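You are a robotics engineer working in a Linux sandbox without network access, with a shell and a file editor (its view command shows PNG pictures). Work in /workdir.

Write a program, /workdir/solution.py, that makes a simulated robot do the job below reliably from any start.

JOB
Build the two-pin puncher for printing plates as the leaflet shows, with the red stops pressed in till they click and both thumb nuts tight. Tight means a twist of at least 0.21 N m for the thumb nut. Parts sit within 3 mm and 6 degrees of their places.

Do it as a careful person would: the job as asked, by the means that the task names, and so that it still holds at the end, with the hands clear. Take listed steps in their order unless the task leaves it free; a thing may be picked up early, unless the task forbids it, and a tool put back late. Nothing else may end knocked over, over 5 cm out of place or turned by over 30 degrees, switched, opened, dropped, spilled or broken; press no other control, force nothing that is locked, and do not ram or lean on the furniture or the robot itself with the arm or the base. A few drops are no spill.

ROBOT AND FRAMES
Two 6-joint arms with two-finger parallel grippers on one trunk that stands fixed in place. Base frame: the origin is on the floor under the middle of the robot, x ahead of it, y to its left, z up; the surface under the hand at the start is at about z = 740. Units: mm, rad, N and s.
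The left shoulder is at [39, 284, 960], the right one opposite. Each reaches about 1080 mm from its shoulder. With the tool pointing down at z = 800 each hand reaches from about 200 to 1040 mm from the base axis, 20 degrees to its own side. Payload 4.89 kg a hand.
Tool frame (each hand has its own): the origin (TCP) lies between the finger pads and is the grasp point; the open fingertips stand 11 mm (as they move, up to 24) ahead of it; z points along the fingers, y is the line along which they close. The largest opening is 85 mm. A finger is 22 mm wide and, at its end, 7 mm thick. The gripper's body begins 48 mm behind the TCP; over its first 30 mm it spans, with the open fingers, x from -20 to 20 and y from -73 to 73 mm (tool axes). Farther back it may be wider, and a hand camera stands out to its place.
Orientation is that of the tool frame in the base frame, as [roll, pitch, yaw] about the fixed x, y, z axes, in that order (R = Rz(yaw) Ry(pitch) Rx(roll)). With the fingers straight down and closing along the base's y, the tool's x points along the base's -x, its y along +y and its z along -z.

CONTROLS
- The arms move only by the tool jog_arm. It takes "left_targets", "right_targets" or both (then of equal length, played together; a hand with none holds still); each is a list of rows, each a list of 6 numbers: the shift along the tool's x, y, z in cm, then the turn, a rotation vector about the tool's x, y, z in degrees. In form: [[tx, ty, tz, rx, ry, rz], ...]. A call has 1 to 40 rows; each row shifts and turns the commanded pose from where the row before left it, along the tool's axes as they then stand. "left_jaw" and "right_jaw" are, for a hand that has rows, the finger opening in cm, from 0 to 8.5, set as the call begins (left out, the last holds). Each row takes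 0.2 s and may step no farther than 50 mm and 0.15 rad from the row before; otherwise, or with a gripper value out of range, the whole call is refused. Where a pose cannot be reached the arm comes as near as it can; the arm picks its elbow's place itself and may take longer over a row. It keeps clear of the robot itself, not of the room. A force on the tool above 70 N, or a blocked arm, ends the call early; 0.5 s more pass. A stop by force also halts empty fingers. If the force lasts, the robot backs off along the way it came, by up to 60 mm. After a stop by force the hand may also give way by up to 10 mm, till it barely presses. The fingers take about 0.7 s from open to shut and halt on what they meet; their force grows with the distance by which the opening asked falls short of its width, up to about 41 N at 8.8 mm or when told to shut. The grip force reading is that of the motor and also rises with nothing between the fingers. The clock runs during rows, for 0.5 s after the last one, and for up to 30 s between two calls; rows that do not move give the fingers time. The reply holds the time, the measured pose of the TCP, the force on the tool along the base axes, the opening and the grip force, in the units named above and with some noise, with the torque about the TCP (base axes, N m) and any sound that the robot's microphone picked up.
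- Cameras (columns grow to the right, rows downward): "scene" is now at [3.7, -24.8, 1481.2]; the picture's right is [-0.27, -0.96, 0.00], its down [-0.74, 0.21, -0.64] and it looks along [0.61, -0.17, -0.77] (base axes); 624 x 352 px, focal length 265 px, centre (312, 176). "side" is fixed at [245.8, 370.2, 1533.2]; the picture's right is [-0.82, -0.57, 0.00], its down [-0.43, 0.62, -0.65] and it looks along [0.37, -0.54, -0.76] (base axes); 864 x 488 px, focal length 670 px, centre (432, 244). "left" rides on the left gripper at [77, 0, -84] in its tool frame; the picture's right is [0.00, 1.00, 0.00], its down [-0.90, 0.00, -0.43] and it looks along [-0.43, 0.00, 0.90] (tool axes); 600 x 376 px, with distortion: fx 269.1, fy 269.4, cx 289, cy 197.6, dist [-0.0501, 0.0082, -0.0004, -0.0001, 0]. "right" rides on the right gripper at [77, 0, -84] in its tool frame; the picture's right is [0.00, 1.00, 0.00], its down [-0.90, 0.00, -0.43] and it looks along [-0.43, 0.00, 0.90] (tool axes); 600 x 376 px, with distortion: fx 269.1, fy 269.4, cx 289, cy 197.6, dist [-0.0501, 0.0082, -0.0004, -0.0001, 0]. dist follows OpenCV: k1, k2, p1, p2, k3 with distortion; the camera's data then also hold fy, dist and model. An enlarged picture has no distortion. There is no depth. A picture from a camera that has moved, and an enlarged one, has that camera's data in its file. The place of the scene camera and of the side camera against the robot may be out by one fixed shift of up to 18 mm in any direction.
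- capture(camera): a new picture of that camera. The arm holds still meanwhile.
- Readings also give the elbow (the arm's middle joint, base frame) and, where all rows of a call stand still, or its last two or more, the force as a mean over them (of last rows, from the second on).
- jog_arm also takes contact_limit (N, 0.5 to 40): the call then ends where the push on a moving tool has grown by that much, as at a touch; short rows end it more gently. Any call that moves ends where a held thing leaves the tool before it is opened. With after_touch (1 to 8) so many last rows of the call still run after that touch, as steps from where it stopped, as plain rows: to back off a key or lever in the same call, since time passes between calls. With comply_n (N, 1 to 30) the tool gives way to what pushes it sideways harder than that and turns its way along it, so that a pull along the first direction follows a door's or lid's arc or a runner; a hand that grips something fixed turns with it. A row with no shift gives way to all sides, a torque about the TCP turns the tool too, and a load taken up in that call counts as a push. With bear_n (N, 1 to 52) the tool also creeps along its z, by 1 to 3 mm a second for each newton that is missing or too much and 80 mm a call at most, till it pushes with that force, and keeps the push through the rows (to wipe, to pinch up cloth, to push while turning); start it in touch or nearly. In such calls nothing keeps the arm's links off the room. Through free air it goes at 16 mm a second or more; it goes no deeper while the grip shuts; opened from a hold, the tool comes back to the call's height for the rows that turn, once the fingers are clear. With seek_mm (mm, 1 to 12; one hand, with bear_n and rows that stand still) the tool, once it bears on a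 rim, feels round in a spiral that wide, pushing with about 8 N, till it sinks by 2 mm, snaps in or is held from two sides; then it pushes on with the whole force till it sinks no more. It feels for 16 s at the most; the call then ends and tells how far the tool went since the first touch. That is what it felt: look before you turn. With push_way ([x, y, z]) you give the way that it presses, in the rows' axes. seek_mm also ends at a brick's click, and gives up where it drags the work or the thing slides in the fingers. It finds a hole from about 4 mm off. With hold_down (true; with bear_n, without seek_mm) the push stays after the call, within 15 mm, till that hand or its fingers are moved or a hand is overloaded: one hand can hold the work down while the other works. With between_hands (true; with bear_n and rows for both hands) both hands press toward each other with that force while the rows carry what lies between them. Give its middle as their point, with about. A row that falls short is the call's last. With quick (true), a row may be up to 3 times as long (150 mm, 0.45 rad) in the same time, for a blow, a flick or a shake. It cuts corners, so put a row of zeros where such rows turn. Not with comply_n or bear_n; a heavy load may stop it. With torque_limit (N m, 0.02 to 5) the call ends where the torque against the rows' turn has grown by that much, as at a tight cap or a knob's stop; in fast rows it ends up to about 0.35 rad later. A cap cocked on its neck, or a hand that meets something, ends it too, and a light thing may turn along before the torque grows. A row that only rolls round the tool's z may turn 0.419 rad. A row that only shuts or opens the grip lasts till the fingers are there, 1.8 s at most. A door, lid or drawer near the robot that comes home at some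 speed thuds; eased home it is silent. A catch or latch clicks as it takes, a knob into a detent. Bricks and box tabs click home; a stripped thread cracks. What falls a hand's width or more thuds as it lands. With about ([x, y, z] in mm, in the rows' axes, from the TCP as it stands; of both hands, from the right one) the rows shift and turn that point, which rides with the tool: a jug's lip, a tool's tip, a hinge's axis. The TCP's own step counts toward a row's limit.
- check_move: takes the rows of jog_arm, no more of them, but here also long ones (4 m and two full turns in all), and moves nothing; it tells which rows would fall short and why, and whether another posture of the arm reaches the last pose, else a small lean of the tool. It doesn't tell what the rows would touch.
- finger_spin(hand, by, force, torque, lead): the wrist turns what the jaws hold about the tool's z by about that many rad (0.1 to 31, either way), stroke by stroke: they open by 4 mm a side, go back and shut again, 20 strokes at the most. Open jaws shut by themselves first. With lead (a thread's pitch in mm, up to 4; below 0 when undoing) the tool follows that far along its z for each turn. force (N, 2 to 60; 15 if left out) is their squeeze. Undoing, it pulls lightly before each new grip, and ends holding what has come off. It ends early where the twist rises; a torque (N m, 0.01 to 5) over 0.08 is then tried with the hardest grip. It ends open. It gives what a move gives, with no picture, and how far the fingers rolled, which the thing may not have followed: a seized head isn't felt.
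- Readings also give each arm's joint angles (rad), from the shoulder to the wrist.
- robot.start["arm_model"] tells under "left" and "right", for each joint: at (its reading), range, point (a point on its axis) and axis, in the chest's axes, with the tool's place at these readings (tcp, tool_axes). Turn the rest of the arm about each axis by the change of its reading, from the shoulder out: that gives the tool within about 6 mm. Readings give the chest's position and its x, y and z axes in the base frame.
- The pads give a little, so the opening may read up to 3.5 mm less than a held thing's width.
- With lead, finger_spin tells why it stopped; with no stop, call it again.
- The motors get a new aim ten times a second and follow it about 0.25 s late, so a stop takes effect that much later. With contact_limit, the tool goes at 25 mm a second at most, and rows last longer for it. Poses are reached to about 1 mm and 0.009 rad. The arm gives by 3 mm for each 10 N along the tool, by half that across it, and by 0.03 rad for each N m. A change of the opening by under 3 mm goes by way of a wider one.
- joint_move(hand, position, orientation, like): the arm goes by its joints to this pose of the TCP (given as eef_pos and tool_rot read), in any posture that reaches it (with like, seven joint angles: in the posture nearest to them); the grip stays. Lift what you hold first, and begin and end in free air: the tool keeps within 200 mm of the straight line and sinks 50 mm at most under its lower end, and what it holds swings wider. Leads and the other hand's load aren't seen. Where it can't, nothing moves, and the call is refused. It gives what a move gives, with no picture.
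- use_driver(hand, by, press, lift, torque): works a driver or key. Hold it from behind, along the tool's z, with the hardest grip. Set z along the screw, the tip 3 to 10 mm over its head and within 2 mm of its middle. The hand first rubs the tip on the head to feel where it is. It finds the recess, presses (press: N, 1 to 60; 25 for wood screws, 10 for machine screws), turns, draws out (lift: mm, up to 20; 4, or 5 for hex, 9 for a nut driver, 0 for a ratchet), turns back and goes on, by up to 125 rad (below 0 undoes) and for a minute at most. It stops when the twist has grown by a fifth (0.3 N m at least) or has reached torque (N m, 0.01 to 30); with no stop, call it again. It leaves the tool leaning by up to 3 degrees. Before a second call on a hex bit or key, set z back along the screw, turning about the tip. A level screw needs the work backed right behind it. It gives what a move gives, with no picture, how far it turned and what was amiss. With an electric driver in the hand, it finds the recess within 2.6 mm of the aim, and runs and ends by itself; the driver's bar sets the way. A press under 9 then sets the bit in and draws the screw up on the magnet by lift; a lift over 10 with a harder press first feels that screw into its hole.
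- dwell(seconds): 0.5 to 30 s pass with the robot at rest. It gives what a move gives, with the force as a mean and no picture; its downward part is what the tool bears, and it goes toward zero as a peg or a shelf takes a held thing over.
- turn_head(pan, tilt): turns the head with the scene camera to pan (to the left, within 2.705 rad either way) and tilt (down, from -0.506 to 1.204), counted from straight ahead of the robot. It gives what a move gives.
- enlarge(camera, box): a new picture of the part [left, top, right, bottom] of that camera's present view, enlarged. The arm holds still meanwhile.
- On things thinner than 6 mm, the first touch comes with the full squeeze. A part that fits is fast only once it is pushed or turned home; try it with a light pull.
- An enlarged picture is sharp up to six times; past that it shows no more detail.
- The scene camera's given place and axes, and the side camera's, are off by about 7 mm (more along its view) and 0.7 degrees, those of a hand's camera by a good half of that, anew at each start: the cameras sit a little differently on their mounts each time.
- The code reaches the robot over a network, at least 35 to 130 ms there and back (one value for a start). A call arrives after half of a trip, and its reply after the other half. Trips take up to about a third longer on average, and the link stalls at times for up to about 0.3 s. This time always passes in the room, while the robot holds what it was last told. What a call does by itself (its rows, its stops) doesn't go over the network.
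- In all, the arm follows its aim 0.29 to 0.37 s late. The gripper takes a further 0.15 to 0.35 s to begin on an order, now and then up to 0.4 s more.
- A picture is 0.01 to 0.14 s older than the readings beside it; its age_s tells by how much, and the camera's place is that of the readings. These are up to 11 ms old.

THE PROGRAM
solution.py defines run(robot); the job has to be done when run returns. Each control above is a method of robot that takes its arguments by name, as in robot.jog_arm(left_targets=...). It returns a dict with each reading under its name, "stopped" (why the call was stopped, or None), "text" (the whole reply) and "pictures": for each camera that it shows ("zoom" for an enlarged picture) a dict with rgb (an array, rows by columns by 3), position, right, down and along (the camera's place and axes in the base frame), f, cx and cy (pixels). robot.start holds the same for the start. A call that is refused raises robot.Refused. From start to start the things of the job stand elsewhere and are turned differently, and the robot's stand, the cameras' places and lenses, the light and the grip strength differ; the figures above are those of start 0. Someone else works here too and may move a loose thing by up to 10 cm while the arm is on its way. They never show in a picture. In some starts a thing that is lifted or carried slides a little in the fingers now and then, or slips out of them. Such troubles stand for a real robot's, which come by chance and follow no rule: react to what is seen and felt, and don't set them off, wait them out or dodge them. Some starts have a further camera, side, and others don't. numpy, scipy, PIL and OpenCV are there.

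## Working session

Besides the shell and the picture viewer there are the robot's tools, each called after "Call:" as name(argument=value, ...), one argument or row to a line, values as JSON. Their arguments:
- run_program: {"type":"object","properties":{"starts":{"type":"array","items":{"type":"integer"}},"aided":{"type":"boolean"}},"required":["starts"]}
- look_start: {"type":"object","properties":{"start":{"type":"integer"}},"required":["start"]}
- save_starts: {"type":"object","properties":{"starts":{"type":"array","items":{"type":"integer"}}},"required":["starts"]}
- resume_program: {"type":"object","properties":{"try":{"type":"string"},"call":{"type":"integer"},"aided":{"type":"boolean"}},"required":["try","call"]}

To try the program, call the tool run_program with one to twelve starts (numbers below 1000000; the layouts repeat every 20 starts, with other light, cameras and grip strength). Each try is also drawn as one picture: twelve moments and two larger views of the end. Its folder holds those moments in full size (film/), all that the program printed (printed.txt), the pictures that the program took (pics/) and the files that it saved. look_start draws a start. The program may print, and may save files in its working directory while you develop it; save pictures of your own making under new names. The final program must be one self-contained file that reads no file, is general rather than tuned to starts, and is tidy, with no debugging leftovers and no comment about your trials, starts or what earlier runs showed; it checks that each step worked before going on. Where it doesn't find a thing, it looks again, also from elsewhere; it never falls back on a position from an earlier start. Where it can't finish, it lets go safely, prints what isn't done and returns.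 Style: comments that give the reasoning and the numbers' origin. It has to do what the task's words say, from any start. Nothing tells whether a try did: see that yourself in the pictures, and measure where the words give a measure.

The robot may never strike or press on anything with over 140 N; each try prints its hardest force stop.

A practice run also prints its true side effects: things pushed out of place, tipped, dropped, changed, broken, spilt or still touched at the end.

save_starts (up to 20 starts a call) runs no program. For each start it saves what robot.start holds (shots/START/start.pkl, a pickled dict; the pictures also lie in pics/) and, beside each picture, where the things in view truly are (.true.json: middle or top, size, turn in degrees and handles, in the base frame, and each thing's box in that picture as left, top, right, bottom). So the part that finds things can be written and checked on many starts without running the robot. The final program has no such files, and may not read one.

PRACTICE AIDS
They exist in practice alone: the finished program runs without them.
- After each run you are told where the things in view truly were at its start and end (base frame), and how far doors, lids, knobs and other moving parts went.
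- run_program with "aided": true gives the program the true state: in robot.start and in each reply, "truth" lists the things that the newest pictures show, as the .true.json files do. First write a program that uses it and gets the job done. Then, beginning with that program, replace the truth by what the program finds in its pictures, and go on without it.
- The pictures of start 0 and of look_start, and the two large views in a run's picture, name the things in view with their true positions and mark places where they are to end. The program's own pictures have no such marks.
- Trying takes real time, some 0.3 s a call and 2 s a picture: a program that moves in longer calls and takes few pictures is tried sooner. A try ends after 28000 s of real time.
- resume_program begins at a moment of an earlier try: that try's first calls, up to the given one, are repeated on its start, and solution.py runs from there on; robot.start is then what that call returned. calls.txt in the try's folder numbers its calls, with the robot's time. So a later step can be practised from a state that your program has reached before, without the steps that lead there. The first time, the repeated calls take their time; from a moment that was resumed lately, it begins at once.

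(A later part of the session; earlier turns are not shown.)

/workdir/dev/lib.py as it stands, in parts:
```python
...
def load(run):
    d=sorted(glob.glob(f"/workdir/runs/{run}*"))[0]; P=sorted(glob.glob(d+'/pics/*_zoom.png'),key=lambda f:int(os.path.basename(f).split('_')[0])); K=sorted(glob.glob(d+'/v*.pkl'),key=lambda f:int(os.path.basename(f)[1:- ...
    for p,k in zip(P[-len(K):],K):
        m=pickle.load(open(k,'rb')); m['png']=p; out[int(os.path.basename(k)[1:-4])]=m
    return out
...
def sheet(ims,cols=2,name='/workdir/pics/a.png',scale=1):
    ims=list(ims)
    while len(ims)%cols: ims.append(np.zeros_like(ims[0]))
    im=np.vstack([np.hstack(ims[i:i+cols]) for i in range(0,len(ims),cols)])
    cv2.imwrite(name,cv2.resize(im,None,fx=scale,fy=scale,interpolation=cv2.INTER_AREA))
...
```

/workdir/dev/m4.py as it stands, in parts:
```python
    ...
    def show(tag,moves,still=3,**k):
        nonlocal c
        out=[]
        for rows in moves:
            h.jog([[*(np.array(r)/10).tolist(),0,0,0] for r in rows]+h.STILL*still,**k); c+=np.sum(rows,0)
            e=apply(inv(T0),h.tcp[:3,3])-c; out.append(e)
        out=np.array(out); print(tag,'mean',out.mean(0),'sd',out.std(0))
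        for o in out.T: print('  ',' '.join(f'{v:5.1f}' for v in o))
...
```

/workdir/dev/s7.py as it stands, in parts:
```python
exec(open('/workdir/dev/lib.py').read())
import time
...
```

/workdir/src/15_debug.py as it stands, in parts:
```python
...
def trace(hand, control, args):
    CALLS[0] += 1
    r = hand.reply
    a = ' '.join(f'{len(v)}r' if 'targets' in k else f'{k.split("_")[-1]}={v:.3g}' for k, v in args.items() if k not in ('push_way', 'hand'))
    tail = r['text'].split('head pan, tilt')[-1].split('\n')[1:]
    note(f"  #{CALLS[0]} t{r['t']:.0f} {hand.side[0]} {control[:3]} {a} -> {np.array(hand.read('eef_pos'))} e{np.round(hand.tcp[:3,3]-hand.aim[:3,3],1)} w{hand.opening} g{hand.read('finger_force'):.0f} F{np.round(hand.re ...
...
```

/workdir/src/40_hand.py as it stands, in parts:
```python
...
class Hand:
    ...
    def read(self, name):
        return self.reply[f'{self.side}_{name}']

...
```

Call:
run_program(
  starts=[0,4,10,13],
  aided=true,
)

```text
start 0: the program ran to its end; ended at 1343 s after 545 calls; force stops 0; side effects: none; picture: runs/017_start0/film.png
truly, at the start (base frame, mm): punch base middle [532.0, -128.0, 770.0], turned 15.0 degrees; guide plate middle [767.0, -148.0, 746.0], turned -98.0 degrees; punch die middle [731.0, 43.0, 750.0], turned -180.0 degrees; spacer middle [659.0, 28.0, 747.0], turned -75.0 degrees; die spring middle [726.0, -311.0, 752.0], turned -140.0 degrees; punch pin middle [615.0, 44.0, 766.0], turned -152.0 degrees; punch die middle [628.0, 161.0, 750.0], turned -68.0 degrees; spacer middle [716.0, -2.0, 747.0], turned -149.0 degrees; die spring middle [619.0, -289.0, 752.0], turned -77.0 degrees; punch pin middle [660.0, -20.0, 766.0], turned 144.0 degrees; press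 bar middle [667.0, -424.0, 760.0], turned -154.0 degrees; back stop middle [794.0, 159.0, 780.0], turned 89.0 degrees; thumb nut middle [641.0, -245.0, 747.0], turned -177.0 degrees; back stop middle [794.0, 119.0, 780.0], turned 89.0 degrees; thumb nut middle [856.0, -395.0, 747.0], turned 153.0 degrees; red roller middle [680.0, 310.0, 767.0], turned 0.0 degrees
truly, at the end (base frame, mm): punch base middle [532.0, -128.0, 770.0], turned 15.0 degrees; guide plate middle [532.0, -126.0, 781.0], turned 15.0 degrees; punch die middle [583.0, -126.0, 760.0], turned 165.0 degrees; spacer middle [436.0, -136.0, 767.0], turned -90.0 degrees; die spring middle [486.0, -152.0, 796.0], turned -126.0 degrees; punch pin middle [583.0, -126.0, 803.0], turned -167.0 degrees; punch die middle [486.0, -152.0, 760.0], turned -98.0 degrees; spacer middle [620.0, -88.0, 767.0], turned -166.0 degrees; die spring middle [583.0, -127.0, 796.0], turned -61.0 degrees; punch pin middle [486.0, -151.0, 803.0], turned 131.0 degrees; press bar middle [535.0, -138.0, 840.0], turned 14.0 degrees; back stop middle [549.0, -109.0, 763.0], turned 44.0 degrees; thumb nut middle [435.0, -135.0, 795.0], turned 154.0 degrees; back stop middle [507.0, -120.0, 763.0], turned 104.0 degrees; thumb nut middle [619.0, -87.0, 795.0], turned 135.0 degrees; brown box left lid wing middle [362.0, -695.0, 741.0], turned to 0.0 degrees (shut 90.0, open 0.0)
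truly, parts that move: brown box left lid wing turns from 90 (shut) to 0 (open) degrees: 0 at the start, 0 to 0 on the way, 0 at the end; brown box lid flap turns from 90 (shut) to 0 (open) degrees: 0 at the start, 0 to 0 on the way, 0 at the end; brown box right lid wing turns from 90 (shut) to 0 (open) degrees: 0 at the start, 0 to 0 on the way, 0 at the end
the thumb nut is not where it was seen

start 4: the program ran to its end; ended at 1488 s after 499 calls; force stops 0; side effects: none; picture: runs/017_start4/film.png
truly, at the start (base frame, mm): punch base middle [445.0, -433.0, 770.0], turned 168.0 degrees; guide plate middle [513.0, -91.0, 746.0], turned -61.0 degrees; punch die middle [547.0, 155.0, 750.0], turned -16.0 degrees; spacer middle [640.0, -188.0, 747.0], turned -61.0 degrees; die spring middle [696.0, -309.0, 752.0], turned 166.0 degrees; punch pin middle [639.0, 56.0, 766.0], turned -61.0 degrees; punch die middle [811.0, 143.0, 750.0], turned -94.0 degrees; spacer middle [389.0, 169.0, 747.0], turned -43.0 degrees; die spring middle [633.0, -103.0, 752.0], turned -17.0 degrees; punch pin middle [745.0, -101.0, 766.0], turned 37.0 degrees; press bar middle [701.0, -467.0, 760.0], turned -7.0 degrees; back stop middle [707.0, 101.0, 780.0], turned 87.0 degrees; thumb nut middle [435.0, -291.0, 747.0], turned -7.0 degrees; back stop middle [705.0, 61.0, 780.0], turned 87.0 degrees; thumb nut middle [639.0, -372.0, 747.0], turned 89.0 degrees; pin block middle [704.0, 41.0, 759.0], turned -93.0 degrees
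truly, at the end (base frame, mm): punch base middle [445.0, -433.0, 770.0], turned 168.0 degrees; guide plate middle [445.0, -434.0, 781.0], turned 168.0 degrees; punch die middle [399.0, -411.0, 760.0], turned -94.0 degrees; spacer middle [349.0, -429.0, 767.0], turned -162.0 degrees; die spring middle [398.0, -412.0, 796.0], turned 144.0 degrees; punch pin middle [398.0, -411.0, 803.0], turned -82.0 degrees; punch die middle [497.0, -432.0, 760.0], turned -158.0 degrees; spacer middle [535.0, -469.0, 767.0], turned -114.0 degrees; die spring middle [496.0, -432.0, 796.0], turned -47.0 degrees; punch pin middle [496.0, -431.0, 803.0], turned -4.0 degrees; press bar middle [447.0, -420.0, 840.0], turned -12.0 degrees; back stop middle [421.0, -442.0, 763.0], turned -165.0 degrees; thumb nut middle [535.0, -469.0, 795.0], turned -62.0 degrees; back stop middle [464.0, -451.0, 764.0], turned 180.0 degrees; thumb nut middle [349.0, -430.0, 795.0], turned -7.0 degrees; bearing keeper middle [580.0, 665.0, 833.0], turned -90.0 degrees
truly, parts that move: brown box lid flap turns from 90 (shut) to 0 (open) degrees: 0 at the start, 0 to 0 on the way, 0 at the end

start 10: the program ran to its end; ended at 505 s after 292 calls; force stops 0; side effects: none; picture: runs/017_start10/film.png
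truly, at the start (base frame, mm): punch base middle [570.0, -90.0, 770.0], turned -90.0 degrees; guide plate middle [722.0, -125.0, 746.0], turned -84.0 degrees; punch die middle [445.0, -192.0, 750.0], turned 142.0 degrees; spacer middle [411.0, 70.0, 747.0], turned -47.0 degrees; die spring middle [442.0, -129.0, 752.0], turned 129.0 degrees; punch pin middle [760.0, 239.0, 766.0], turned -26.0 degrees; punch die middle [503.0, 67.0, 750.0], turned 152.0 degrees; spacer middle [651.0, -84.0, 747.0], turned 0.0 degrees; die spring middle [561.0, -338.0, 752.0], turned 3.0 degrees; punch pin middle [788.0, -100.0, 766.0], turned -20.0 degrees; press bar middle [639.0, -474.0, 760.0], turned -33.0 degrees; back stop middle [707.0, 147.0, 780.0], turned 76.0 degrees; thumb nut middle [464.0, -37.0, 747.0], turned 171.0 degrees; back stop middle [698.0, 108.0, 780.0], turned 76.0 degrees; thumb nut middle [378.0, -179.0, 747.0], turned 110.0 degrees; pin block middle [693.0, 89.0, 759.0], turned -104.0 degrees
truly, at the end (base frame, mm): punch base middle [570.0, -90.0, 770.0], turned -90.0 degrees; guide plate middle [722.0, -125.0, 746.0], turned -84.0 degrees; punch die middle [558.0, -140.0, 760.0], turned 141.0 degrees; spacer middle [588.0, 5.0, 767.0], turned -47.0 degrees; die spring middle [442.0, -129.0, 752.0], turned 129.0 degrees; punch pin middle [760.0, 239.0, 766.0], turned -26.0 degrees; punch die middle [559.0, -40.0, 760.0], turned 122.0 degrees; spacer middle [651.0, -84.0, 747.0], turned 0.0 degrees; die spring middle [561.0, -338.0, 752.0], turned 3.0 degrees; punch pin middle [788.0, -100.0, 766.0], turned -20.0 degrees; press bar middle [639.0, -474.0, 760.0], turned -33.0 degrees; back stop middle [584.0, -68.0, 763.0], turned -149.0 degrees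; thumb nut middle [464.0, -37.0, 747.0], turned 171.0 degrees; back stop middle [584.0, -112.0, 763.0], turned -164.0 degrees; thumb nut middle [378.0, -179.0, 747.0], turned 110.0 degrees; pin block middle [693.0, 88.0, 759.0], turned -104.0 degrees
truly, parts that move: brown box left lid wing turns from 90 (shut) to 0 (open) degrees: 0 at the start, 0 to 0 on the way, 0 at the end
the spacer is not where it was seen
the spacer is not where it was seen
the spacer is not where it was seen

start 13: the program ran to its end; ended at 503 s after 287 calls; force stops 0; side effects: none; picture: runs/017_start13/film.png
truly, at the start (base frame, mm): punch base middle [628.0, -201.0, 770.0], turned -104.0 degrees; guide plate middle [770.0, 65.0, 746.0], turned -103.0 degrees; punch die middle [499.0, 43.0, 750.0], turned 100.0 degrees; spacer middle [608.0, 112.0, 747.0], turned 104.0 degrees; die spring middle [430.0, -52.0, 752.0], turned 43.0 degrees; punch pin middle [881.0, 284.0, 766.0], turned 20.0 degrees; punch die middle [584.0, 308.0, 750.0], turned 141.0 degrees; spacer middle [481.0, 209.0, 747.0], turned 92.0 degrees; die spring middle [642.0, 2.0, 752.0], turned 99.0 degrees; punch pin middle [654.0, 275.0, 766.0], turned 34.0 degrees; press bar middle [787.0, -223.0, 760.0], turned -77.0 degrees; back stop middle [788.0, 348.0, 780.0], turned 93.0 degrees; thumb nut middle [418.0, -198.0, 747.0], turned -123.0 degrees; back stop middle [790.0, 308.0, 780.0], turned 93.0 degrees; thumb nut middle [570.0, -15.0, 747.0], turned 170.0 degrees; pin block middle [791.0, 288.0, 759.0], turned -87.0 degrees
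truly, at the end (base frame, mm): punch base middle [628.0, -201.0, 770.0], turned -104.0 degrees; guide plate middle [770.0, 65.0, 746.0], turned -103.0 degrees; punch die middle [604.0, -247.0, 760.0], turned 59.0 degrees; spacer middle [608.0, 112.0, 747.0], turned 104.0 degrees; die spring middle [430.0, -52.0, 752.0], turned 43.0 degrees; punch pin middle [881.0, 284.0, 766.0], turned 20.0 degrees; punch die middle [628.0, -150.0, 760.0], turned 128.0 degrees; spacer middle [481.0, 209.0, 747.0], turned 92.0 degrees; die spring middle [642.0, 2.0, 752.0], turned 99.0 degrees; punch pin middle [654.0, 275.0, 766.0], turned 34.0 degrees; press bar middle [787.0, -223.0, 760.0], turned -77.0 degrees; back stop middle [647.0, -183.0, 763.0], turned -162.0 degrees; thumb nut middle [418.0, -198.0, 747.0], turned -123.0 degrees; back stop middle [636.0, -226.0, 763.0], turned -177.0 degrees; thumb nut middle [570.0, -15.0, 747.0], turned 170.0 degrees; pin block middle [791.0, 288.0, 759.0], turned -87.0 degrees
truly, parts that move: brown box left back ear turns from 90 (shut) to 0 (open) degrees: 0 at the start, 0 to 0 on the way, 0 at the end; brown box left lid wing turns from 90 (shut) to 0 (open) degrees: 0 at the start, 0 to 0 on the way, 0 at the end; brown box lid flap turns from 90 (shut) to 0 (open) degrees: 0 at the start, 0 to 0 on the way, 0 at the end; brown box lid turns from 90 (shut) to 0 (open) degrees: 0 at the start, 0 to 0 on the way, 0 at the end
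the die slipped out of the left hand
the die slipped out of the right hand
the spacer is not where it was seen
```

```bash
cd /workdir
grep -hE "CAL|=====|LOOK|GRIP|INHAND|BASE|DEPTH|PLACED|TROUBLE|SPIN|JOINT" runs/017_start0/trace.txt | cut -c1-330
```

```text
CAL right 5 [ 532.   -127.87  740.  ] 14.743430683350388 0.23156633933269277 [2.02 4.9  0.57]
CAL left 5 [ 532.   -127.87  740.  ] 14.743430683350388 0.28360138358312825 [ 0.22 -2.85 -1.8 ]
===== die left cost 42 lean 0 yaws [np.float64(-0.05), np.float64(-0.05)] [626. 160.] spare [305, 212]
LOOK [1.56 0.9  0.  ] 0.91 1.0
GRIP [ 0.21 -0.15  0.  ] [-0.25  0.06 36.6 ] 0.87 free [-0.71 -0.02  1.06] [ 0.    0.21 -0.  ] 0.94
BASE [ 0.2  -0.36  0.  ] moved 0.59 0.83
INHAND [-0.16 -0.01  0.17] [-0.   -0.09 -0.  ] slid 0.25 0.9
DEPTH [-0.13  0.09 -0.1 ] 
PLACED die [ 0.01 -0.38 -1.04] 0.79
===== die left cost 57 lean 8 yaws [np.float64(0.35), np.float64(0.38)] [730.  44.] spare [191, 201]
LOOK [ 1.26 -1.15  0.  ] 0.9 1.0
GRIP [-0.37  0.53  0.  ] [ 2.43 -0.07 38.03] 0.79 free [-0.77 -0.    1.12] [ 0.   0.1 -0. ] 0.82
BASE [ 0.18 -0.43  0.  ] moved 0.54 0.8
INHAND [-0.16 -0.01  0.19] [-0.   -0.12 -0.  ] slid 0.26 0.83
DEPTH [0.13 0.39 0.4 ] 
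PLACED die [ 1.41  0.34 -0.95] 0.83
===== red stop left cost 357 lean 0 yaws [np.float64(0.43), np.float64(0.11)] [794. 160.] spare [144, 205]
LOOK [ 0.14 -0.75  0.  ] 0.92 1.0
GRIP [-0.04  0.9   0.  ] [ 0.11  0.07 34.3 ] 0.84 free [-0.5   0.04  0.6 ] [ 0.   -0.14  0.  ] 0.84
BASE [ 0.13 -0.3   0.  ] moved 0.46 0.77
INHAND [ 0.36 -0.   -0.25] [0.  0.7 0. ] slid 0.51 0.75
DEPTH [0.01 0.08 0.  ] snap
PLACED red stop [ 0.36  0.13 -0.55] 0.88
===== red stop left cost 407 lean 24 yaws [np.float64(-0.94), np.float64(-0.12)] [794. 120.] spare [214, 330]
LOOK [-0.25 -0.37  0.  ] 0.74 1.0
GRIP [ 0.6  -0.01  0.  ] [ 6.08  0.34 38.61] 0.57 free [ 0.96 -0.   -0.87] [0.   2.98 0.  ] 0.63
BASE [-0.09 -0.37  0.  ] moved 0.42 0.87
INHAND [-3.07  0.08  3.46] [ 0.   -2.39  0.  ] slid 4.79 0.75
DEPTH [ 0.22 -0.17  5.94] 
DEPTH [ 2.15 -3.32 -2.06] snap
PLACED red stop [ 0.27 -0.82 -0.41] 0.84
===== spacer left cost 515 lean 16 yaws [np.float64(-0.15), np.float64(-0.02)] [658.  28.] spare [285, 328]
LOOK [1.51 0.28 0.  ] 0.87 0.76
GRIP [0.06 0.38 0.  ] [ 2.03  0.06 29.46] 0.68 free [-0.04 -0.    0.02] [-0.   -0.13  0.  ] 0.68
BASE [-0.14 -0.08  0.  ] moved 0.17 0.86
INHAND [ 0.3  -0.01 -0.32] [-0.    0.25 -0.  ] slid 0.47 0.87
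DEPTH [-0.31  0.14  9.31] 
DEPTH [ 0.66 -0.15 -0.12] 
PLACED spacer [ 0.35 -0.33  0.02] 0.76
===== spacer left cost 515 lean 16 yaws [np.float64(0.15), np.float64(0.03)] [714.  -2.] spare [217, 242]
LOOK [ 2.52 -0.35  0.  ] 0.95 0.9
GRIP [0.48 0.97 0.  ] [ 1.82 -0.04 30.27] 0.95 free [ 0.22  0.   -0.27] [0.  0.1 0. ] 0.94
BASE [ 0.15 -0.45  0.  ] moved 0.66 0.89
INHAND [ 0.08  0.01 -0.09] [-0.    0.08  0.  ] slid 0.13 0.87
DEPTH [-0.12 -0.12 29.3 ] 
DEPTH [ 0.92 -0.59  0.18] 
PLACED spacer [ 1.12 -0.59 -0.3 ] 0.74
===== guide plate right cost 17 lean 0 yaws [np.float64(-1.91), np.float64(-0.05)] [ 766.04 -147.01] spare [171, 371]
LOOK [ 0.68 -1.86  0.  ] 0.82 0.97
GRIP [0.51 0.92 0.  ] [ 1.18  0.15 22.1 ] 0.78 free [ 0.27 -0.26 -0.68] [ 1.4   0.11 -0.06] 0.81
BASE [ 0.64 -0.16  0.  ] moved 1.0 0.86
INHAND [0.2  0.14 0.24] [-1.52  0.15 -0.04] slid 1.29 0.82
DEPTH [-0.04  0.48 21.36] 
DEPTH [-0.12  0.7  -0.55] 
PLACED guide plate [-0.83  0.28 -0.45] 0.74
===== thumb nut right cost 228 lean 24 yaws [np.float64(-0.15), np.float64(-0.08)] [ 856. -394.] spare [228, 375]
LOOK [-4.36  7.55  0.  ] 0.01 0.0
TROUBLE the thumb nut is not where it was seen
===== thumb nut right cost 233 lean 24 yaws [np.float64(-0.12), np.float64(-0.08)] [ 774. -402.] spare [312, 375]
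LOOK [0.52 0.48 0.  ] 0.91 1.0
GRIP [ 0.15 -0.16  0.  ] [ 3.85 -0.07 32.15] 0.98 free [ 0.59  0.03 -0.86] [-0.    0.16  0.  ] 0.97
BASE [-1.53  0.1   0.  ] moved 1.97 0.86
INHAND [-0.46 -0.01  0.59] [-0.   -0.25 -0.  ] slid 0.78 0.94
DEPTH [ 1.01 -0.4   7.65] 
PLACED thumb nut [-2.84  0.9   2.47] 0.37
BASE [ 0.43 -0.52  0.  ] moved 1.33 0.63
PLACED thumb nut [ 0.61 -0.46  6.99] 0.86
JOINT 0.026
SPIN -2.585 [-0.09  0.87 -5.13] : [-0.269, 0.883]
BASE [1.59 0.44 0.  ] moved 2.7 0.75
PLACED thumb nut [-0.99  1.76  3.49] 0.88
JOINT 0.014
SPIN -2.608 [ 2.67  0.29 -0.63] : [-0.269, 0.883]
BASE [-0.99  0.25  0.  ] moved 2.21 0.95
PLACED thumb nut [-0.14 -0.07  0.02] 0.79
JOINT 0.028
SPIN -1.48 [ 0.52 -0.21 -0.23] : [-0.269, 0.883]
BASE [ 0.15 -0.21  0.  ] moved 0.5 0.94
PLACED thumb nut [-0.08 -0.18 -0.37] 0.86
JOINT 0.028
SPIN -0.236 [ 0.57 -0.13 -0.13] : [-0.269, 0.883]
BASE [-0.11 -0.12  0.  ] moved 0.32 0.92
PLACED thumb nut [-0.12 -0.08 -0.5 ] 0.83
JOINT 0.028
SPIN -0.246 [-0.1  -0.08 -0.03] : [-0.269, 0.883]
BASE [ 0.1  -0.31  0.  ] moved 0.68 0.89
PLACED thumb nut [-0.19 -0.08 -0.07] 0.76
===== thumb nut left cost 230 lean 16 yaws [np.float64(-0.09), np.float64(-0.02)] [ 640. -244.] spare [116, 325]
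LOOK [ 1.06 -0.91  0.  ] 0.86 1.0
GRIP [ 0.13 -0.22  0.  ] [ 1.16  0.09 30.85] 0.91 free [-0.22 -0.01  0.21] [-0.   -0.34  0.  ] 0.93
BASE [-0.17  0.34  0.  ] moved 0.79 0.88
INHAND [-0.23  0.01  0.3 ] [-0.    0.03 -0.  ] slid 0.38 0.95
DEPTH [-0.47  0.17  7.62] 
PLACED thumb nut [-1.28  1.49  0.08] 0.38
BASE [-0.32  0.69  0.  ] moved 0.81 0.7
PLACED thumb nut [-0.25  0.18  7.35] 0.81
JOINT -0.019
SPIN -2.634 [ 0.84 -0.21 -5.73] : [-0.269, 0.883]
BASE [-0.52  0.42  0.  ] moved 0.8 0.66
PLACED thumb nut [-0.24 -0.03  3.58] 0.78
JOINT -0.014
SPIN -2.628 [ 0.42  0.36 -0.23] : [-0.269, 0.883]
BASE [-0.12  0.47  0.  ] moved 0.7 0.75
PLACED thumb nut [-0.16  0.11  0.08] 0.84
JOINT -0.017
SPIN -1.581 [ 0.41 -0.35 -0.03] : [-0.269, 0.883]
BASE [-0.21  0.41  0.  ] moved 0.72 0.75
PLACED thumb nut [-0.26 -0.04 -0.05] 0.81
JOINT -0.017
SPIN -0.241 [ 0.06 -0.28 -0.03] : [-0.269, 0.883]
BASE [-0.43  0.33  0.  ] moved 0.61 0.76
PLACED thumb nut [-0.41 -0.04 -0.42] 0.8
JOINT -0.019
SPIN -0.276 [ 0.13 -0.35  0.37] : [-0.269, 0.883]
BASE [-0.48  0.29  0.  ] moved 0.66 0.88
PLACED thumb nut [-0.38  0.08  0.03] 0.9
===== spring right cost 60 lean 0 yaws [np.float64(0.0), np.float64(-0.03)] [ 620. -288.] spare [354, 323]
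LOOK [-0.11 -0.63  0.  ] 0.95 1.0
GRIP [-0.15  1.24  0.  ] [ 0.42  0.13 30.5 ] 0.91 free [ 0.02 -0.    0.16] [0.   0.36 0.  ] 0.93
BASE [-0.2   0.33  0.  ] moved 0.47 0.55
INHAND [-0.23 -0.05  0.17] [ 0.   -0.25 -0.  ] slid 0.31 0.92
DEPTH [-0.05  0.08  1.  ] 
PLACED spring [ 0.27 -0.08  0.33] 0.93
===== spring right cost 55 lean 0 yaws [np.float64(0.04), np.float64(-0.04)] [ 726. -310.] spare [253, 419]
LOOK [ 0.41 -0.99  0.  ] 0.95 1.0
GRIP [0.24 0.32 0.  ] [ 0.51  0.05 30.9 ] 0.9 free [0.1  0.   0.14] [ 0.    0.46 -0.  ] 0.92
BASE [0.15 0.43 0.  ] moved 0.56 0.8
INHAND [-0.16 -0.01  0.02] [-0.   -0.32 -0.  ] slid 0.17 0.92
DEPTH [ 0.26 -0.15  0.8 ] 
PLACED spring [ 0.34 -0.04  0.57] 0.95
===== pin right cost 61 lean 0 yaws [np.float64(0.01), np.float64(-0.03)] [614.  44.] spare [202, 319]
LOOK [1.59 0.22 0.  ] 0.82 0.84
GRIP [-0.35  0.33  0.  ] [ 0.76  0.01 56.2 ] 0.74 free [ 0.05 -0.04  1.7 ] [ 0.    1.55 -0.  ] 0.79
BASE [-0.45 -0.11  0.  ] moved 0.65 0.72
INHAND [-0.28  0.    0.03] [ 0.   -0.28  0.  ] slid 0.29 0.72
DEPTH [0.05 0.75 0.4 ] 
PLACED pin [0.26 0.96 0.2 ] 0.77
===== pin right cost 61 lean 0 yaws [np.float64(0.12), np.float64(-0.04)] [660. -20.] spare [204, 415]
LOOK [ 0.5  -0.35  0.  ] 0.8 0.92
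GRIP [0.2 0.1 0. ] [ 0.04  0.22 56.6 ] 0.74 free [-0.35 -0.35  1.95] [0.   1.31 0.  ] 0.74
BASE [-0.12  0.39  0.  ] moved 0.68 0.78
INHAND [ 0.75  0.38 -1.18] [ 0.   -0.04 -0.  ] slid 1.46 0.76
DEPTH [-0.02  0.53  6.68] 
DEPTH [-1.34  2.1   1.58] 
PLACED pin [ 0.9   1.27 -0.97] 0.88
===== press bar right cost 9 lean 0 yaws [np.float64(-0.88), np.float64(1.54)] [ 666.74 -423.45] spare [321, 358]
LOOK [ 0.62 -0.46  0.  ] 0.87 0.93
GRIP [-0.39 -0.5   0.  ] [ 0.36 -0.01 44.6 ] 0.88 free [-0.03  0.04 -0.06] [ 0.07 -0.34  0.04] 0.89
BASE [-0.44  0.87  0.  ] moved 1.09 0.91
INHAND [-0.06 -0.    0.07] [0.12 0.08 0.04] slid 0.25 0.86
DEPTH [-0.16 -0.61  0.7 ] 
PLACED press bar [-0.28 -0.4   0.32] 0.85
```

```bash
cd /workdir && grep -A7 "^SPIN" runs/017_start0/trace.txt | sed -n '1,40p' | grep -v "^  #\|^--\|route\|BASE\|PLACED" | cut -c1-420; echo; grep -hE "LOOK|TROUBLE" runs/017_start10/trace.txt | tail -6; echo; grep -hE -B6 -A1 "slipped" runs/017_start13/trace.txt | cut -c1-330; grep -h FOUND runs/017_start13/trace.txt | grep -o "('die', [^)]*)" | tr '\n' ' '; grep -h -B1 "LOOK" runs/017_start13/trace.txt | tail -2;  grep -h -B1 "LOOK" runs/017_start10/trace.txt | tail -2
```

```text
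SPIN -2.585 [-0.09  0.87 -5.13] : [-0.269, 0.883]
fingers rolled: 18.326
strokes: 7 None
SPIN -2.608 [ 2.67  0.29 -0.63] : [-0.269, 0.883]
fingers rolled: 18.326
strokes: 7 None
SPIN -1.48 [ 0.52 -0.21 -0.23] : [-0.269, 0.883]
fingers rolled: 1.361
strokes: 3
stopped: the twist at the wrist rose to the torque asked for the twist at the wrist rose to the torque asked for
SPIN -0.236 [ 0.57 -0.13 -0.13] : [-0.269, 0.883]
fingers rolled: 0.0
strokes: 2
stopped: the twist at the wrist rose to the torque asked for the twist at the wrist rose to the torque asked for
SPIN -0.246 [-0.1  -0.08 -0.03] : [-0.269, 0.883]
fingers rolled: 0.14
strokes: 2
stopped: the twist at the wrist rose to the torque asked for the twist at the wrist rose to the torque asked for

LOOK [ 1.98 -0.14  0.  ] 0.94 0.01
TROUBLE the spacer is not where it was seen
LOOK [ 0.79 -0.56  0.  ] 0.96 0.02
TROUBLE the spacer is not where it was seen
LOOK [ 0.77 -0.74  0.  ] 0.96 0.24
TROUBLE the spacer is not where it was seen

  #87 t186 l jog 5r -> [498.4  43.8 789. ] e[-0.5  0.4 -0.2] w34.4 g0 F[ 0.  1. -0.] 
  #88 t188 l jog 8r limit=4 -> [498.4  43.  775.8] e[-0.5 -0.4 -0.9] w34.4 g0 F[0. 0. 0.] 
  #89 t191 l jog 6r jaw=0 -> [498.4  43.  775.9] e[-0.5 -0.4 -0.8] w20.0 g31 F[-0.  0.  0.] 
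  #90 pic
GRIP [-0.56 -0.08  0.  ] [ 0.34  0.19 35.9 ] 0.87 free [-0.71 -0.02  1.02] [-0.    0.13  0.  ] 0.92
  #91 t193 l jog 6r -> [498.2  42.9 787.9] e[0. 0. 0.] w0.1 g23 F[-0.  1. -0.] stopped in row 6 (left hand): the held thing left the tool; the commanded pose is now the measured one
TROUBLE the die slipped out of the left hand
  route 8 24
--
  #139 t277 r jog 6r jaw=0 -> [499.5  42.6 776.1] e[ 0.8 -0.3 -0.6] w20.2 g31 F[0. 0. 0.] 
  #140 pic
GRIP [ 0.21 -0.89  0.  ] [ 0.7  -0.24 36.1 ] 0.89 free [-0.58 -0.03  0.9 ] [ 0.    0.16 -0.  ] 0.92
  #141 t279 r jog 6r -> [499.1  42.6 788. ] e[ 0.4 -0.3 -0.7] w20.2 g30 F[ 0. -0. -0.] 
  route 8 14
  #142 t282 r jog 13r -> [ 571.3 -154.5  822.5] e[0. 0. 0.] w0.0 g25 F[-0.  1.  0.] stopped in row 8 (right hand): the held thing left the tool; the commanded pose is now the measured one
TROUBLE the die slipped out of the right hand
  route 6 36
('die', 498, 44) ('die', 584, 308) ('die', 498, 42) ('die', 522, -18)   #245 pic
LOOK [0.65 0.09 0.  ] 0.96 0.01
  #249 pic
LOOK [ 0.77 -0.74  0.  ] 0.96 0.24
```

```bash
cd /workdir && cat > dev/show.py <<'E'
exec(open('/workdir/dev/lib.py').read())
# show.py run:call ... [cols]
ims=[]; cache={}
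for a in sys.argv[1:]:
    r,c=a.split(':'); M=cache.setdefault(r,None) or load(r); cache[r]=M
    for k in c.split(','):
        im=cv2.resize(cv2.imread(M[int(k)]['png']),(600,376)); cv2.putText(im,f'{r} #{k}',(5,20),0,0.6,(0,0,255),2); ims.append(im)
sheet(ims,3 if len(ims)>4 else 2,scale=0.8 if len(ims)>4 else 0.8)
E
grep -h -B1 -E "^(INHAND|GRIP)" runs/017_start0/trace.txt | sed -n '19,24p' | cut -c1-100
python3 dev/show.py 017_start13:245,249 017_start10:$(grep -h -B1 "LOOK" runs/017_start10/trace.txt | tail -2 | head -1 | grep -o '[0-9]*') 017_start0:$(grep -h -B1 -E "^(INHAND|GRIP)" runs/017_start0/trace.txt | grep pic | sed -n '7,9p' | grep -o '[0-9]*' | paste -sd,)
```

```text
  #128 pic
GRIP [ 0.6  -0.01  0.  ] [ 6.08  0.34 38.61] 0.57 free [ 0.96 -0.   -0.87] [0.   2.98 0.  ] 0.63
--
  #132 pic
INHAND [-3.07  0.08  3.46] [ 0.   -2.39  0.  ] slid 4.79 0.75
--Traceback (most recent call last):
  File "/workdir/dev/show.py", line 7, in <module>
    im=cv2.resize(cv2.imread(M[int(k)]['png']),(600,376)); cv2.putText(im,f'{r} #{k}',(5,20),0,0.6,(0,0,255),2); ims.append(im)
                             ~^^^^^^^^
KeyError: 249
```

View /workdir/pics/a.png

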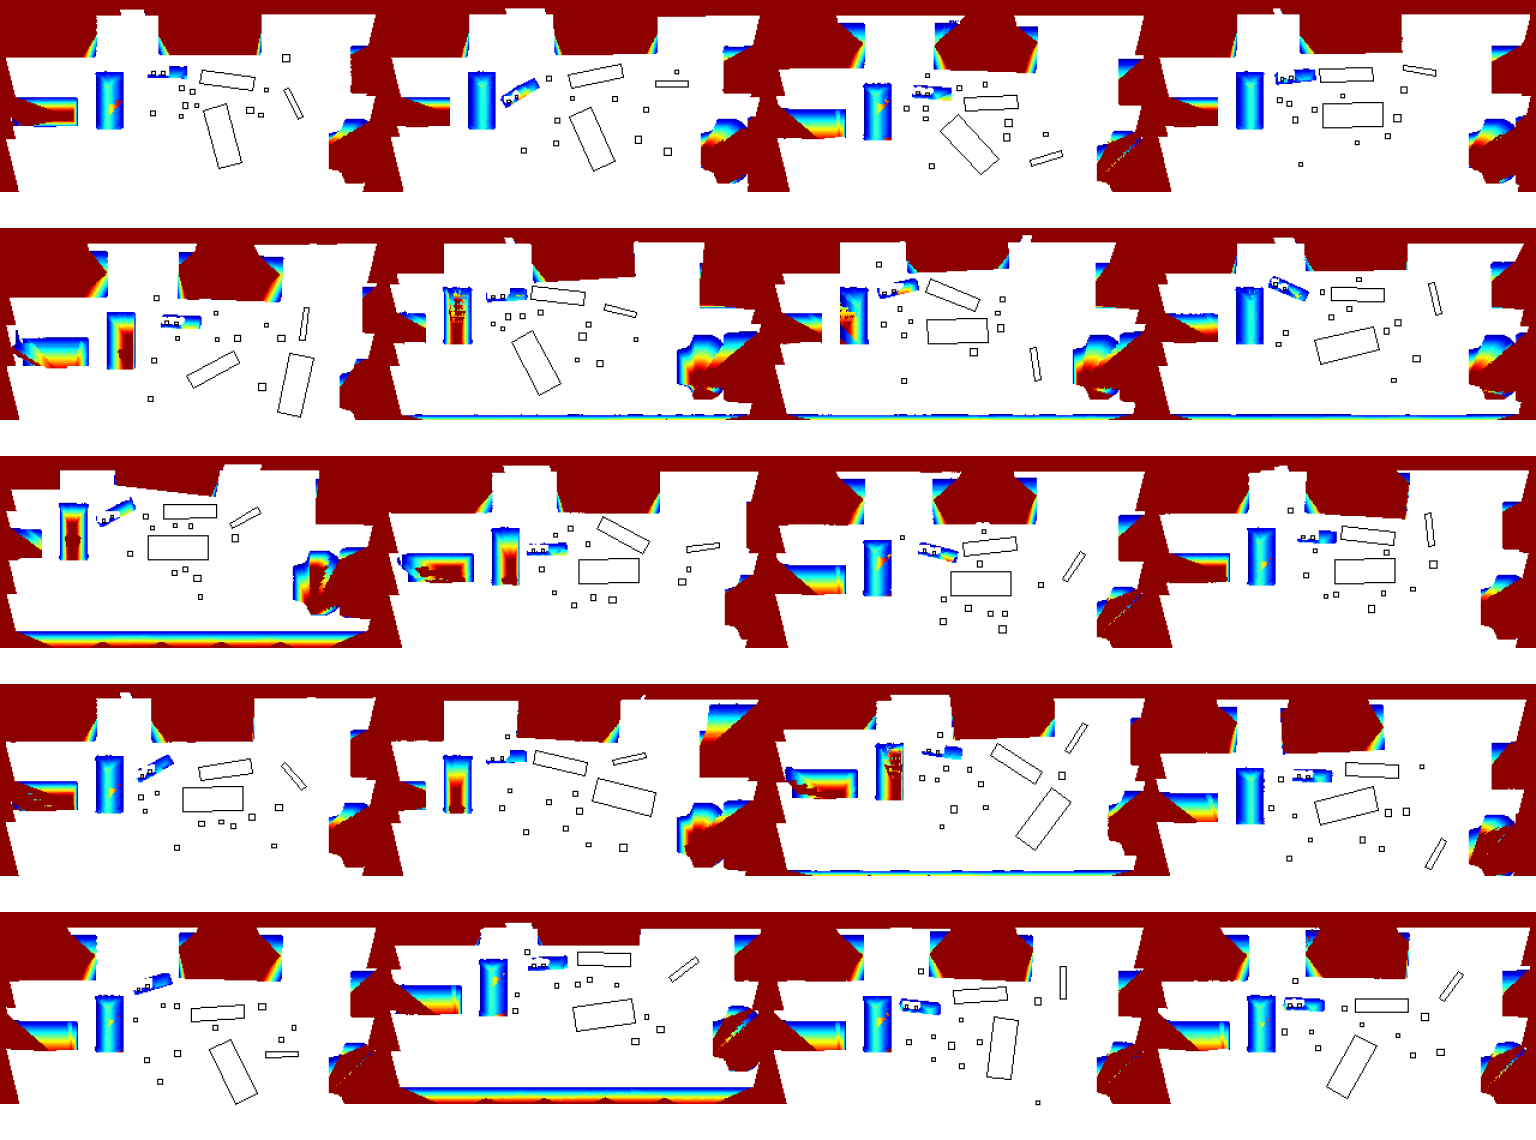

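```bash
cd /workdir && python3 dev/show.py 017_start13:245 017_start10:249 017_start0:128,132
```

```text
(no output)
```

View /workdir/pics/a.png

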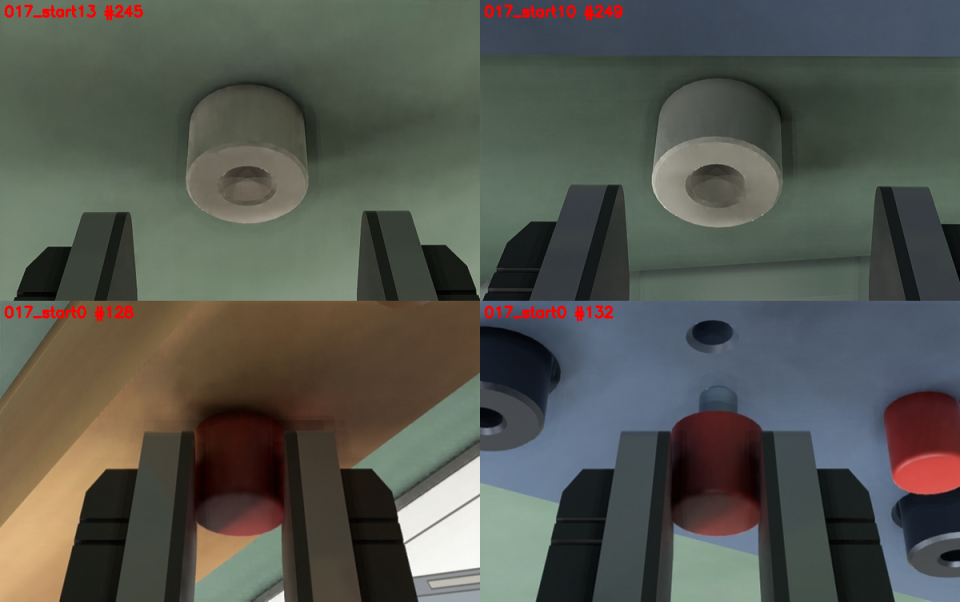

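```bash
cd /workdir && cat > dev/brief.py <<'E'
import sys,re,glob
# brief.py run [all]: one line per part
for d in sorted(glob.glob(f'/workdir/runs/{sys.argv[1]}*')):
    print('##',d.split('/')[-1]); line=''
    for l in open(d+'/trace.txt'):
        l=re.sub(r'np\.float64\(([^)]*)\)',r'\1',l.rstrip()); l=re.sub(r'\s+',' ',l).replace('[ ','[').replace(' ]',']')
        if l.startswith('====='): print(line); m=re.match(r'===== (.*?) (left|right) cost (\S+) lean (\S+)',l); line=f'{m[1][-6:]} {m[2][0]} c{m[3]} l{m[4]}'
        elif l.startswith('INHAND'): line+=' IH'+l[6:]
        elif l.startswith('DEPTH'): line+=' D'+l[6:]
        elif l.startswith('PLACED'): line+=' P'+l[l.index('['):]
        elif l.startswith('TROUBLE'): line+=' !!'+l[8:]
    print(line)
E
for s in 4 10 13; do python3 dev/brief.py 017_start$s | cut -c1-230; done
```

```text
## 017_start4

die r c47 l0 IH [0.01 -0.02 -0.08] [0. -0.19 -0.] slid 0.13 0.92 D[-0.77 -0.03 7.9] D[0.69 0.79 -1.48] P[0.48 0.14 -0.58] 0.76
die r c69 l8 IH [-0.05 -0.01 0.1] [-0. -0.02 -0.] slid 0.12 0.91 D[0.41 0.55 8.11] D[1.64 0.9 -0.37] P[1.2 0.44 -0.82] 0.81
d stop l c325 l24 IH [0.61 0.48 -0.49] [-0. 0.24 0.] slid 0.93 0.82 D[-0.37 1.01 0.24] snap P[-1.29 0.21 -0.76] 0.71
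d stop l c724 l24 IH [-1.87 -0.13 2.38] [0. -2.18 0.] slid 3.21 0.77 D[-1.38 -0.47 -0.31] P[-0.69 -0.35 0.35] 0.81
spacer r c520 l16 IH [-0.24 0. 0.3] [0. -0.14 0.] slid 0.41 0.98 D[0.14 -0.57 7.2] D[-0.25 0.02 0.21] P[-0.22 0.2 0.22] 0.76
spacer r c520 l16 IH [-0.07 0. 0.14] [0. -0.09 0.] slid 0.17 0.85 D[-0.25 0.4 0.2] P[-0.35 0.37 -0.06] 0.74
 plate r c9 l0 IH [-0.12 -0.24 0.04] [3.45 -0.37 -0.13] slid 2.43 0.71 D[-0.51 0.3 16.73] D[0.59 0.58 -1.19] P[0.75 0.01 -0.96] 0.77
mb nut r c228 l24 IH [0.53 0.01 -0.67] [-0. 0.41 0.] slid 0.9 0.84 D[0.19 -0.13 7.6] P[0.67 -0.51 -0.77] 0.34 P[-4.41 -1.18 7.2] 0.82 P[-0.94 -0.32 3.81] 0.84 P[0.02 0.09 -0.12] 0.85 P[0.12 0.09 -0.36] 0.77 P[0.11 0.42 -0.55] 0.74
mb nut r c234 l24 IH [0.46 0.01 -0.49] [-0. 0.28 -0.] slid 0.71 0.84 D[-0.48 -0.07 7.57] P[-1.73 0.64 1.18] 0.37 P[-0.49 0.37 7.22] 0.81 P[-0.75 0.42 3.44] 0.75 P[0.28 0.23 -0.27] 0.79 P[0.26 0.22 -0.33] 0.81 P[0.42 0.06 -0.6] 0.8
spring r c55 l0 IH [0.17 -0.04 -0.05] [0. 0.24 -0.] slid 0.2 0.9 D[0.93 0.66 0.7] P[1.39 0.5 0.04] 0.88
spring r c55 l0 IH [0.08 -0.02 -0.27] [-0. -0.26 0.] slid 0.33 0.85 D[-0.1 0.43 0.9] P[1.02 0.64 0.13] 0.97
pin r c63 l8 IH [-0.75 -0.11 0.86] [-0. -0.23 -0.] slid 1.17 0.77 D[1.13 -0.42 6.18] D[0.63 -1.11 -2.47] P[1.34 -1.69 -0.67] 0.83
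pin r c103 l24 IH [0.49 -0. 0.65] [0. 1.82 0.] slid 1.16 0.56 D[0.02 -0.2 31.41] D[0.17 0.14 0.25] P[0.4 -0.11 0.09] 0.86
ss bar r c12 l0 IH [-0.14 0. 0.09] [0.01 -0.18 -0.04] slid 0.23 0.84 D[0.64 0.54 9.8] D[-0.12 0.7 -0.6] P[-0.55 -0.28 0.23] 0.85
## 017_start10

die l c42 l0 IH [-0.34 -0.03 0.34] [0. -0.26 -0.] slid 0.53 0.94 D[0.46 0.45 0.] P[0.4 0.15 -0.5] 0.8
die l c43 l0 IH [-0.01 0.03 -0.08] [-0. -0.13 -0.] slid 0.11 0.88 D[-0.12 0.24 0.3] P[0.45 -0.1 -0.87] 0.82
d stop l c321 l24 IH [1.64 0.05 -1.7] [0. 1.4 0.] slid 2.44 0.67 D[-0.04 -0.73 8.] D[1.41 0.01 0.82] snap P[0.03 -0.01 -0.28] 0.75
d stop l c569 l24 IH [-0.1 -0.11 0.28] [-0. -0.48 -0.] slid 0.37 0.72 D[-0.34 -0.39 -0.06] snap P[-0.02 -0.04 -0.2] 0.8
spacer l c515 l16 IH [-0.02 0. 0.06] [-0. 0.08 0.] slid 0.08 0.89 D[0.07 0.47 9.42] D[0.83 0.38 0.09] P[0.2 0.49 0.43] 0.69
spacer l c516 l16 !!the spacer is not where it was seen
spacer r c521 l16 !!the spacer is not where it was seen
spacer r c521 l16 !!the spacer is not where it was seen
## 017_start13

die l c43 l0 IH [-0.3 0.01 0.23] [-0. -0.34 0.] slid 0.42 0.86 D[-0.2 -0.44 0.2] P[0.36 -0.42 -0.54] 0.82
die l c46 l0 !!the die slipped out of the left hand
die r c48 l0 !!the die slipped out of the right hand
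die r c48 l0 IH [-0.03 0.02 0.05] [-0. -0.06 -0.] slid 0.07 0.83 D[0.45 0.8 7.8] D[0.76 -0.3 -0.19] P[1.02 -0.43 -0.64] 0.79
d stop l c301 l24 IH [-0.41 0.08 0.67] [0. -0.97 0.] slid 0.88 0.74 D[-0.47 -0.27 -0.03] snap P[-0.11 -0.29 -0.59] 0.73
d stop l c325 l24 IH [0.82 0.5 2.16] [-0. 1.92 -0.] slid 2.67 0.72 D[-0.75 -0.71 -0.37] snap P[-0.02 -0.32 -0.11] 0.8
spacer l c515 l16 !!the spacer is not where it was seen
```

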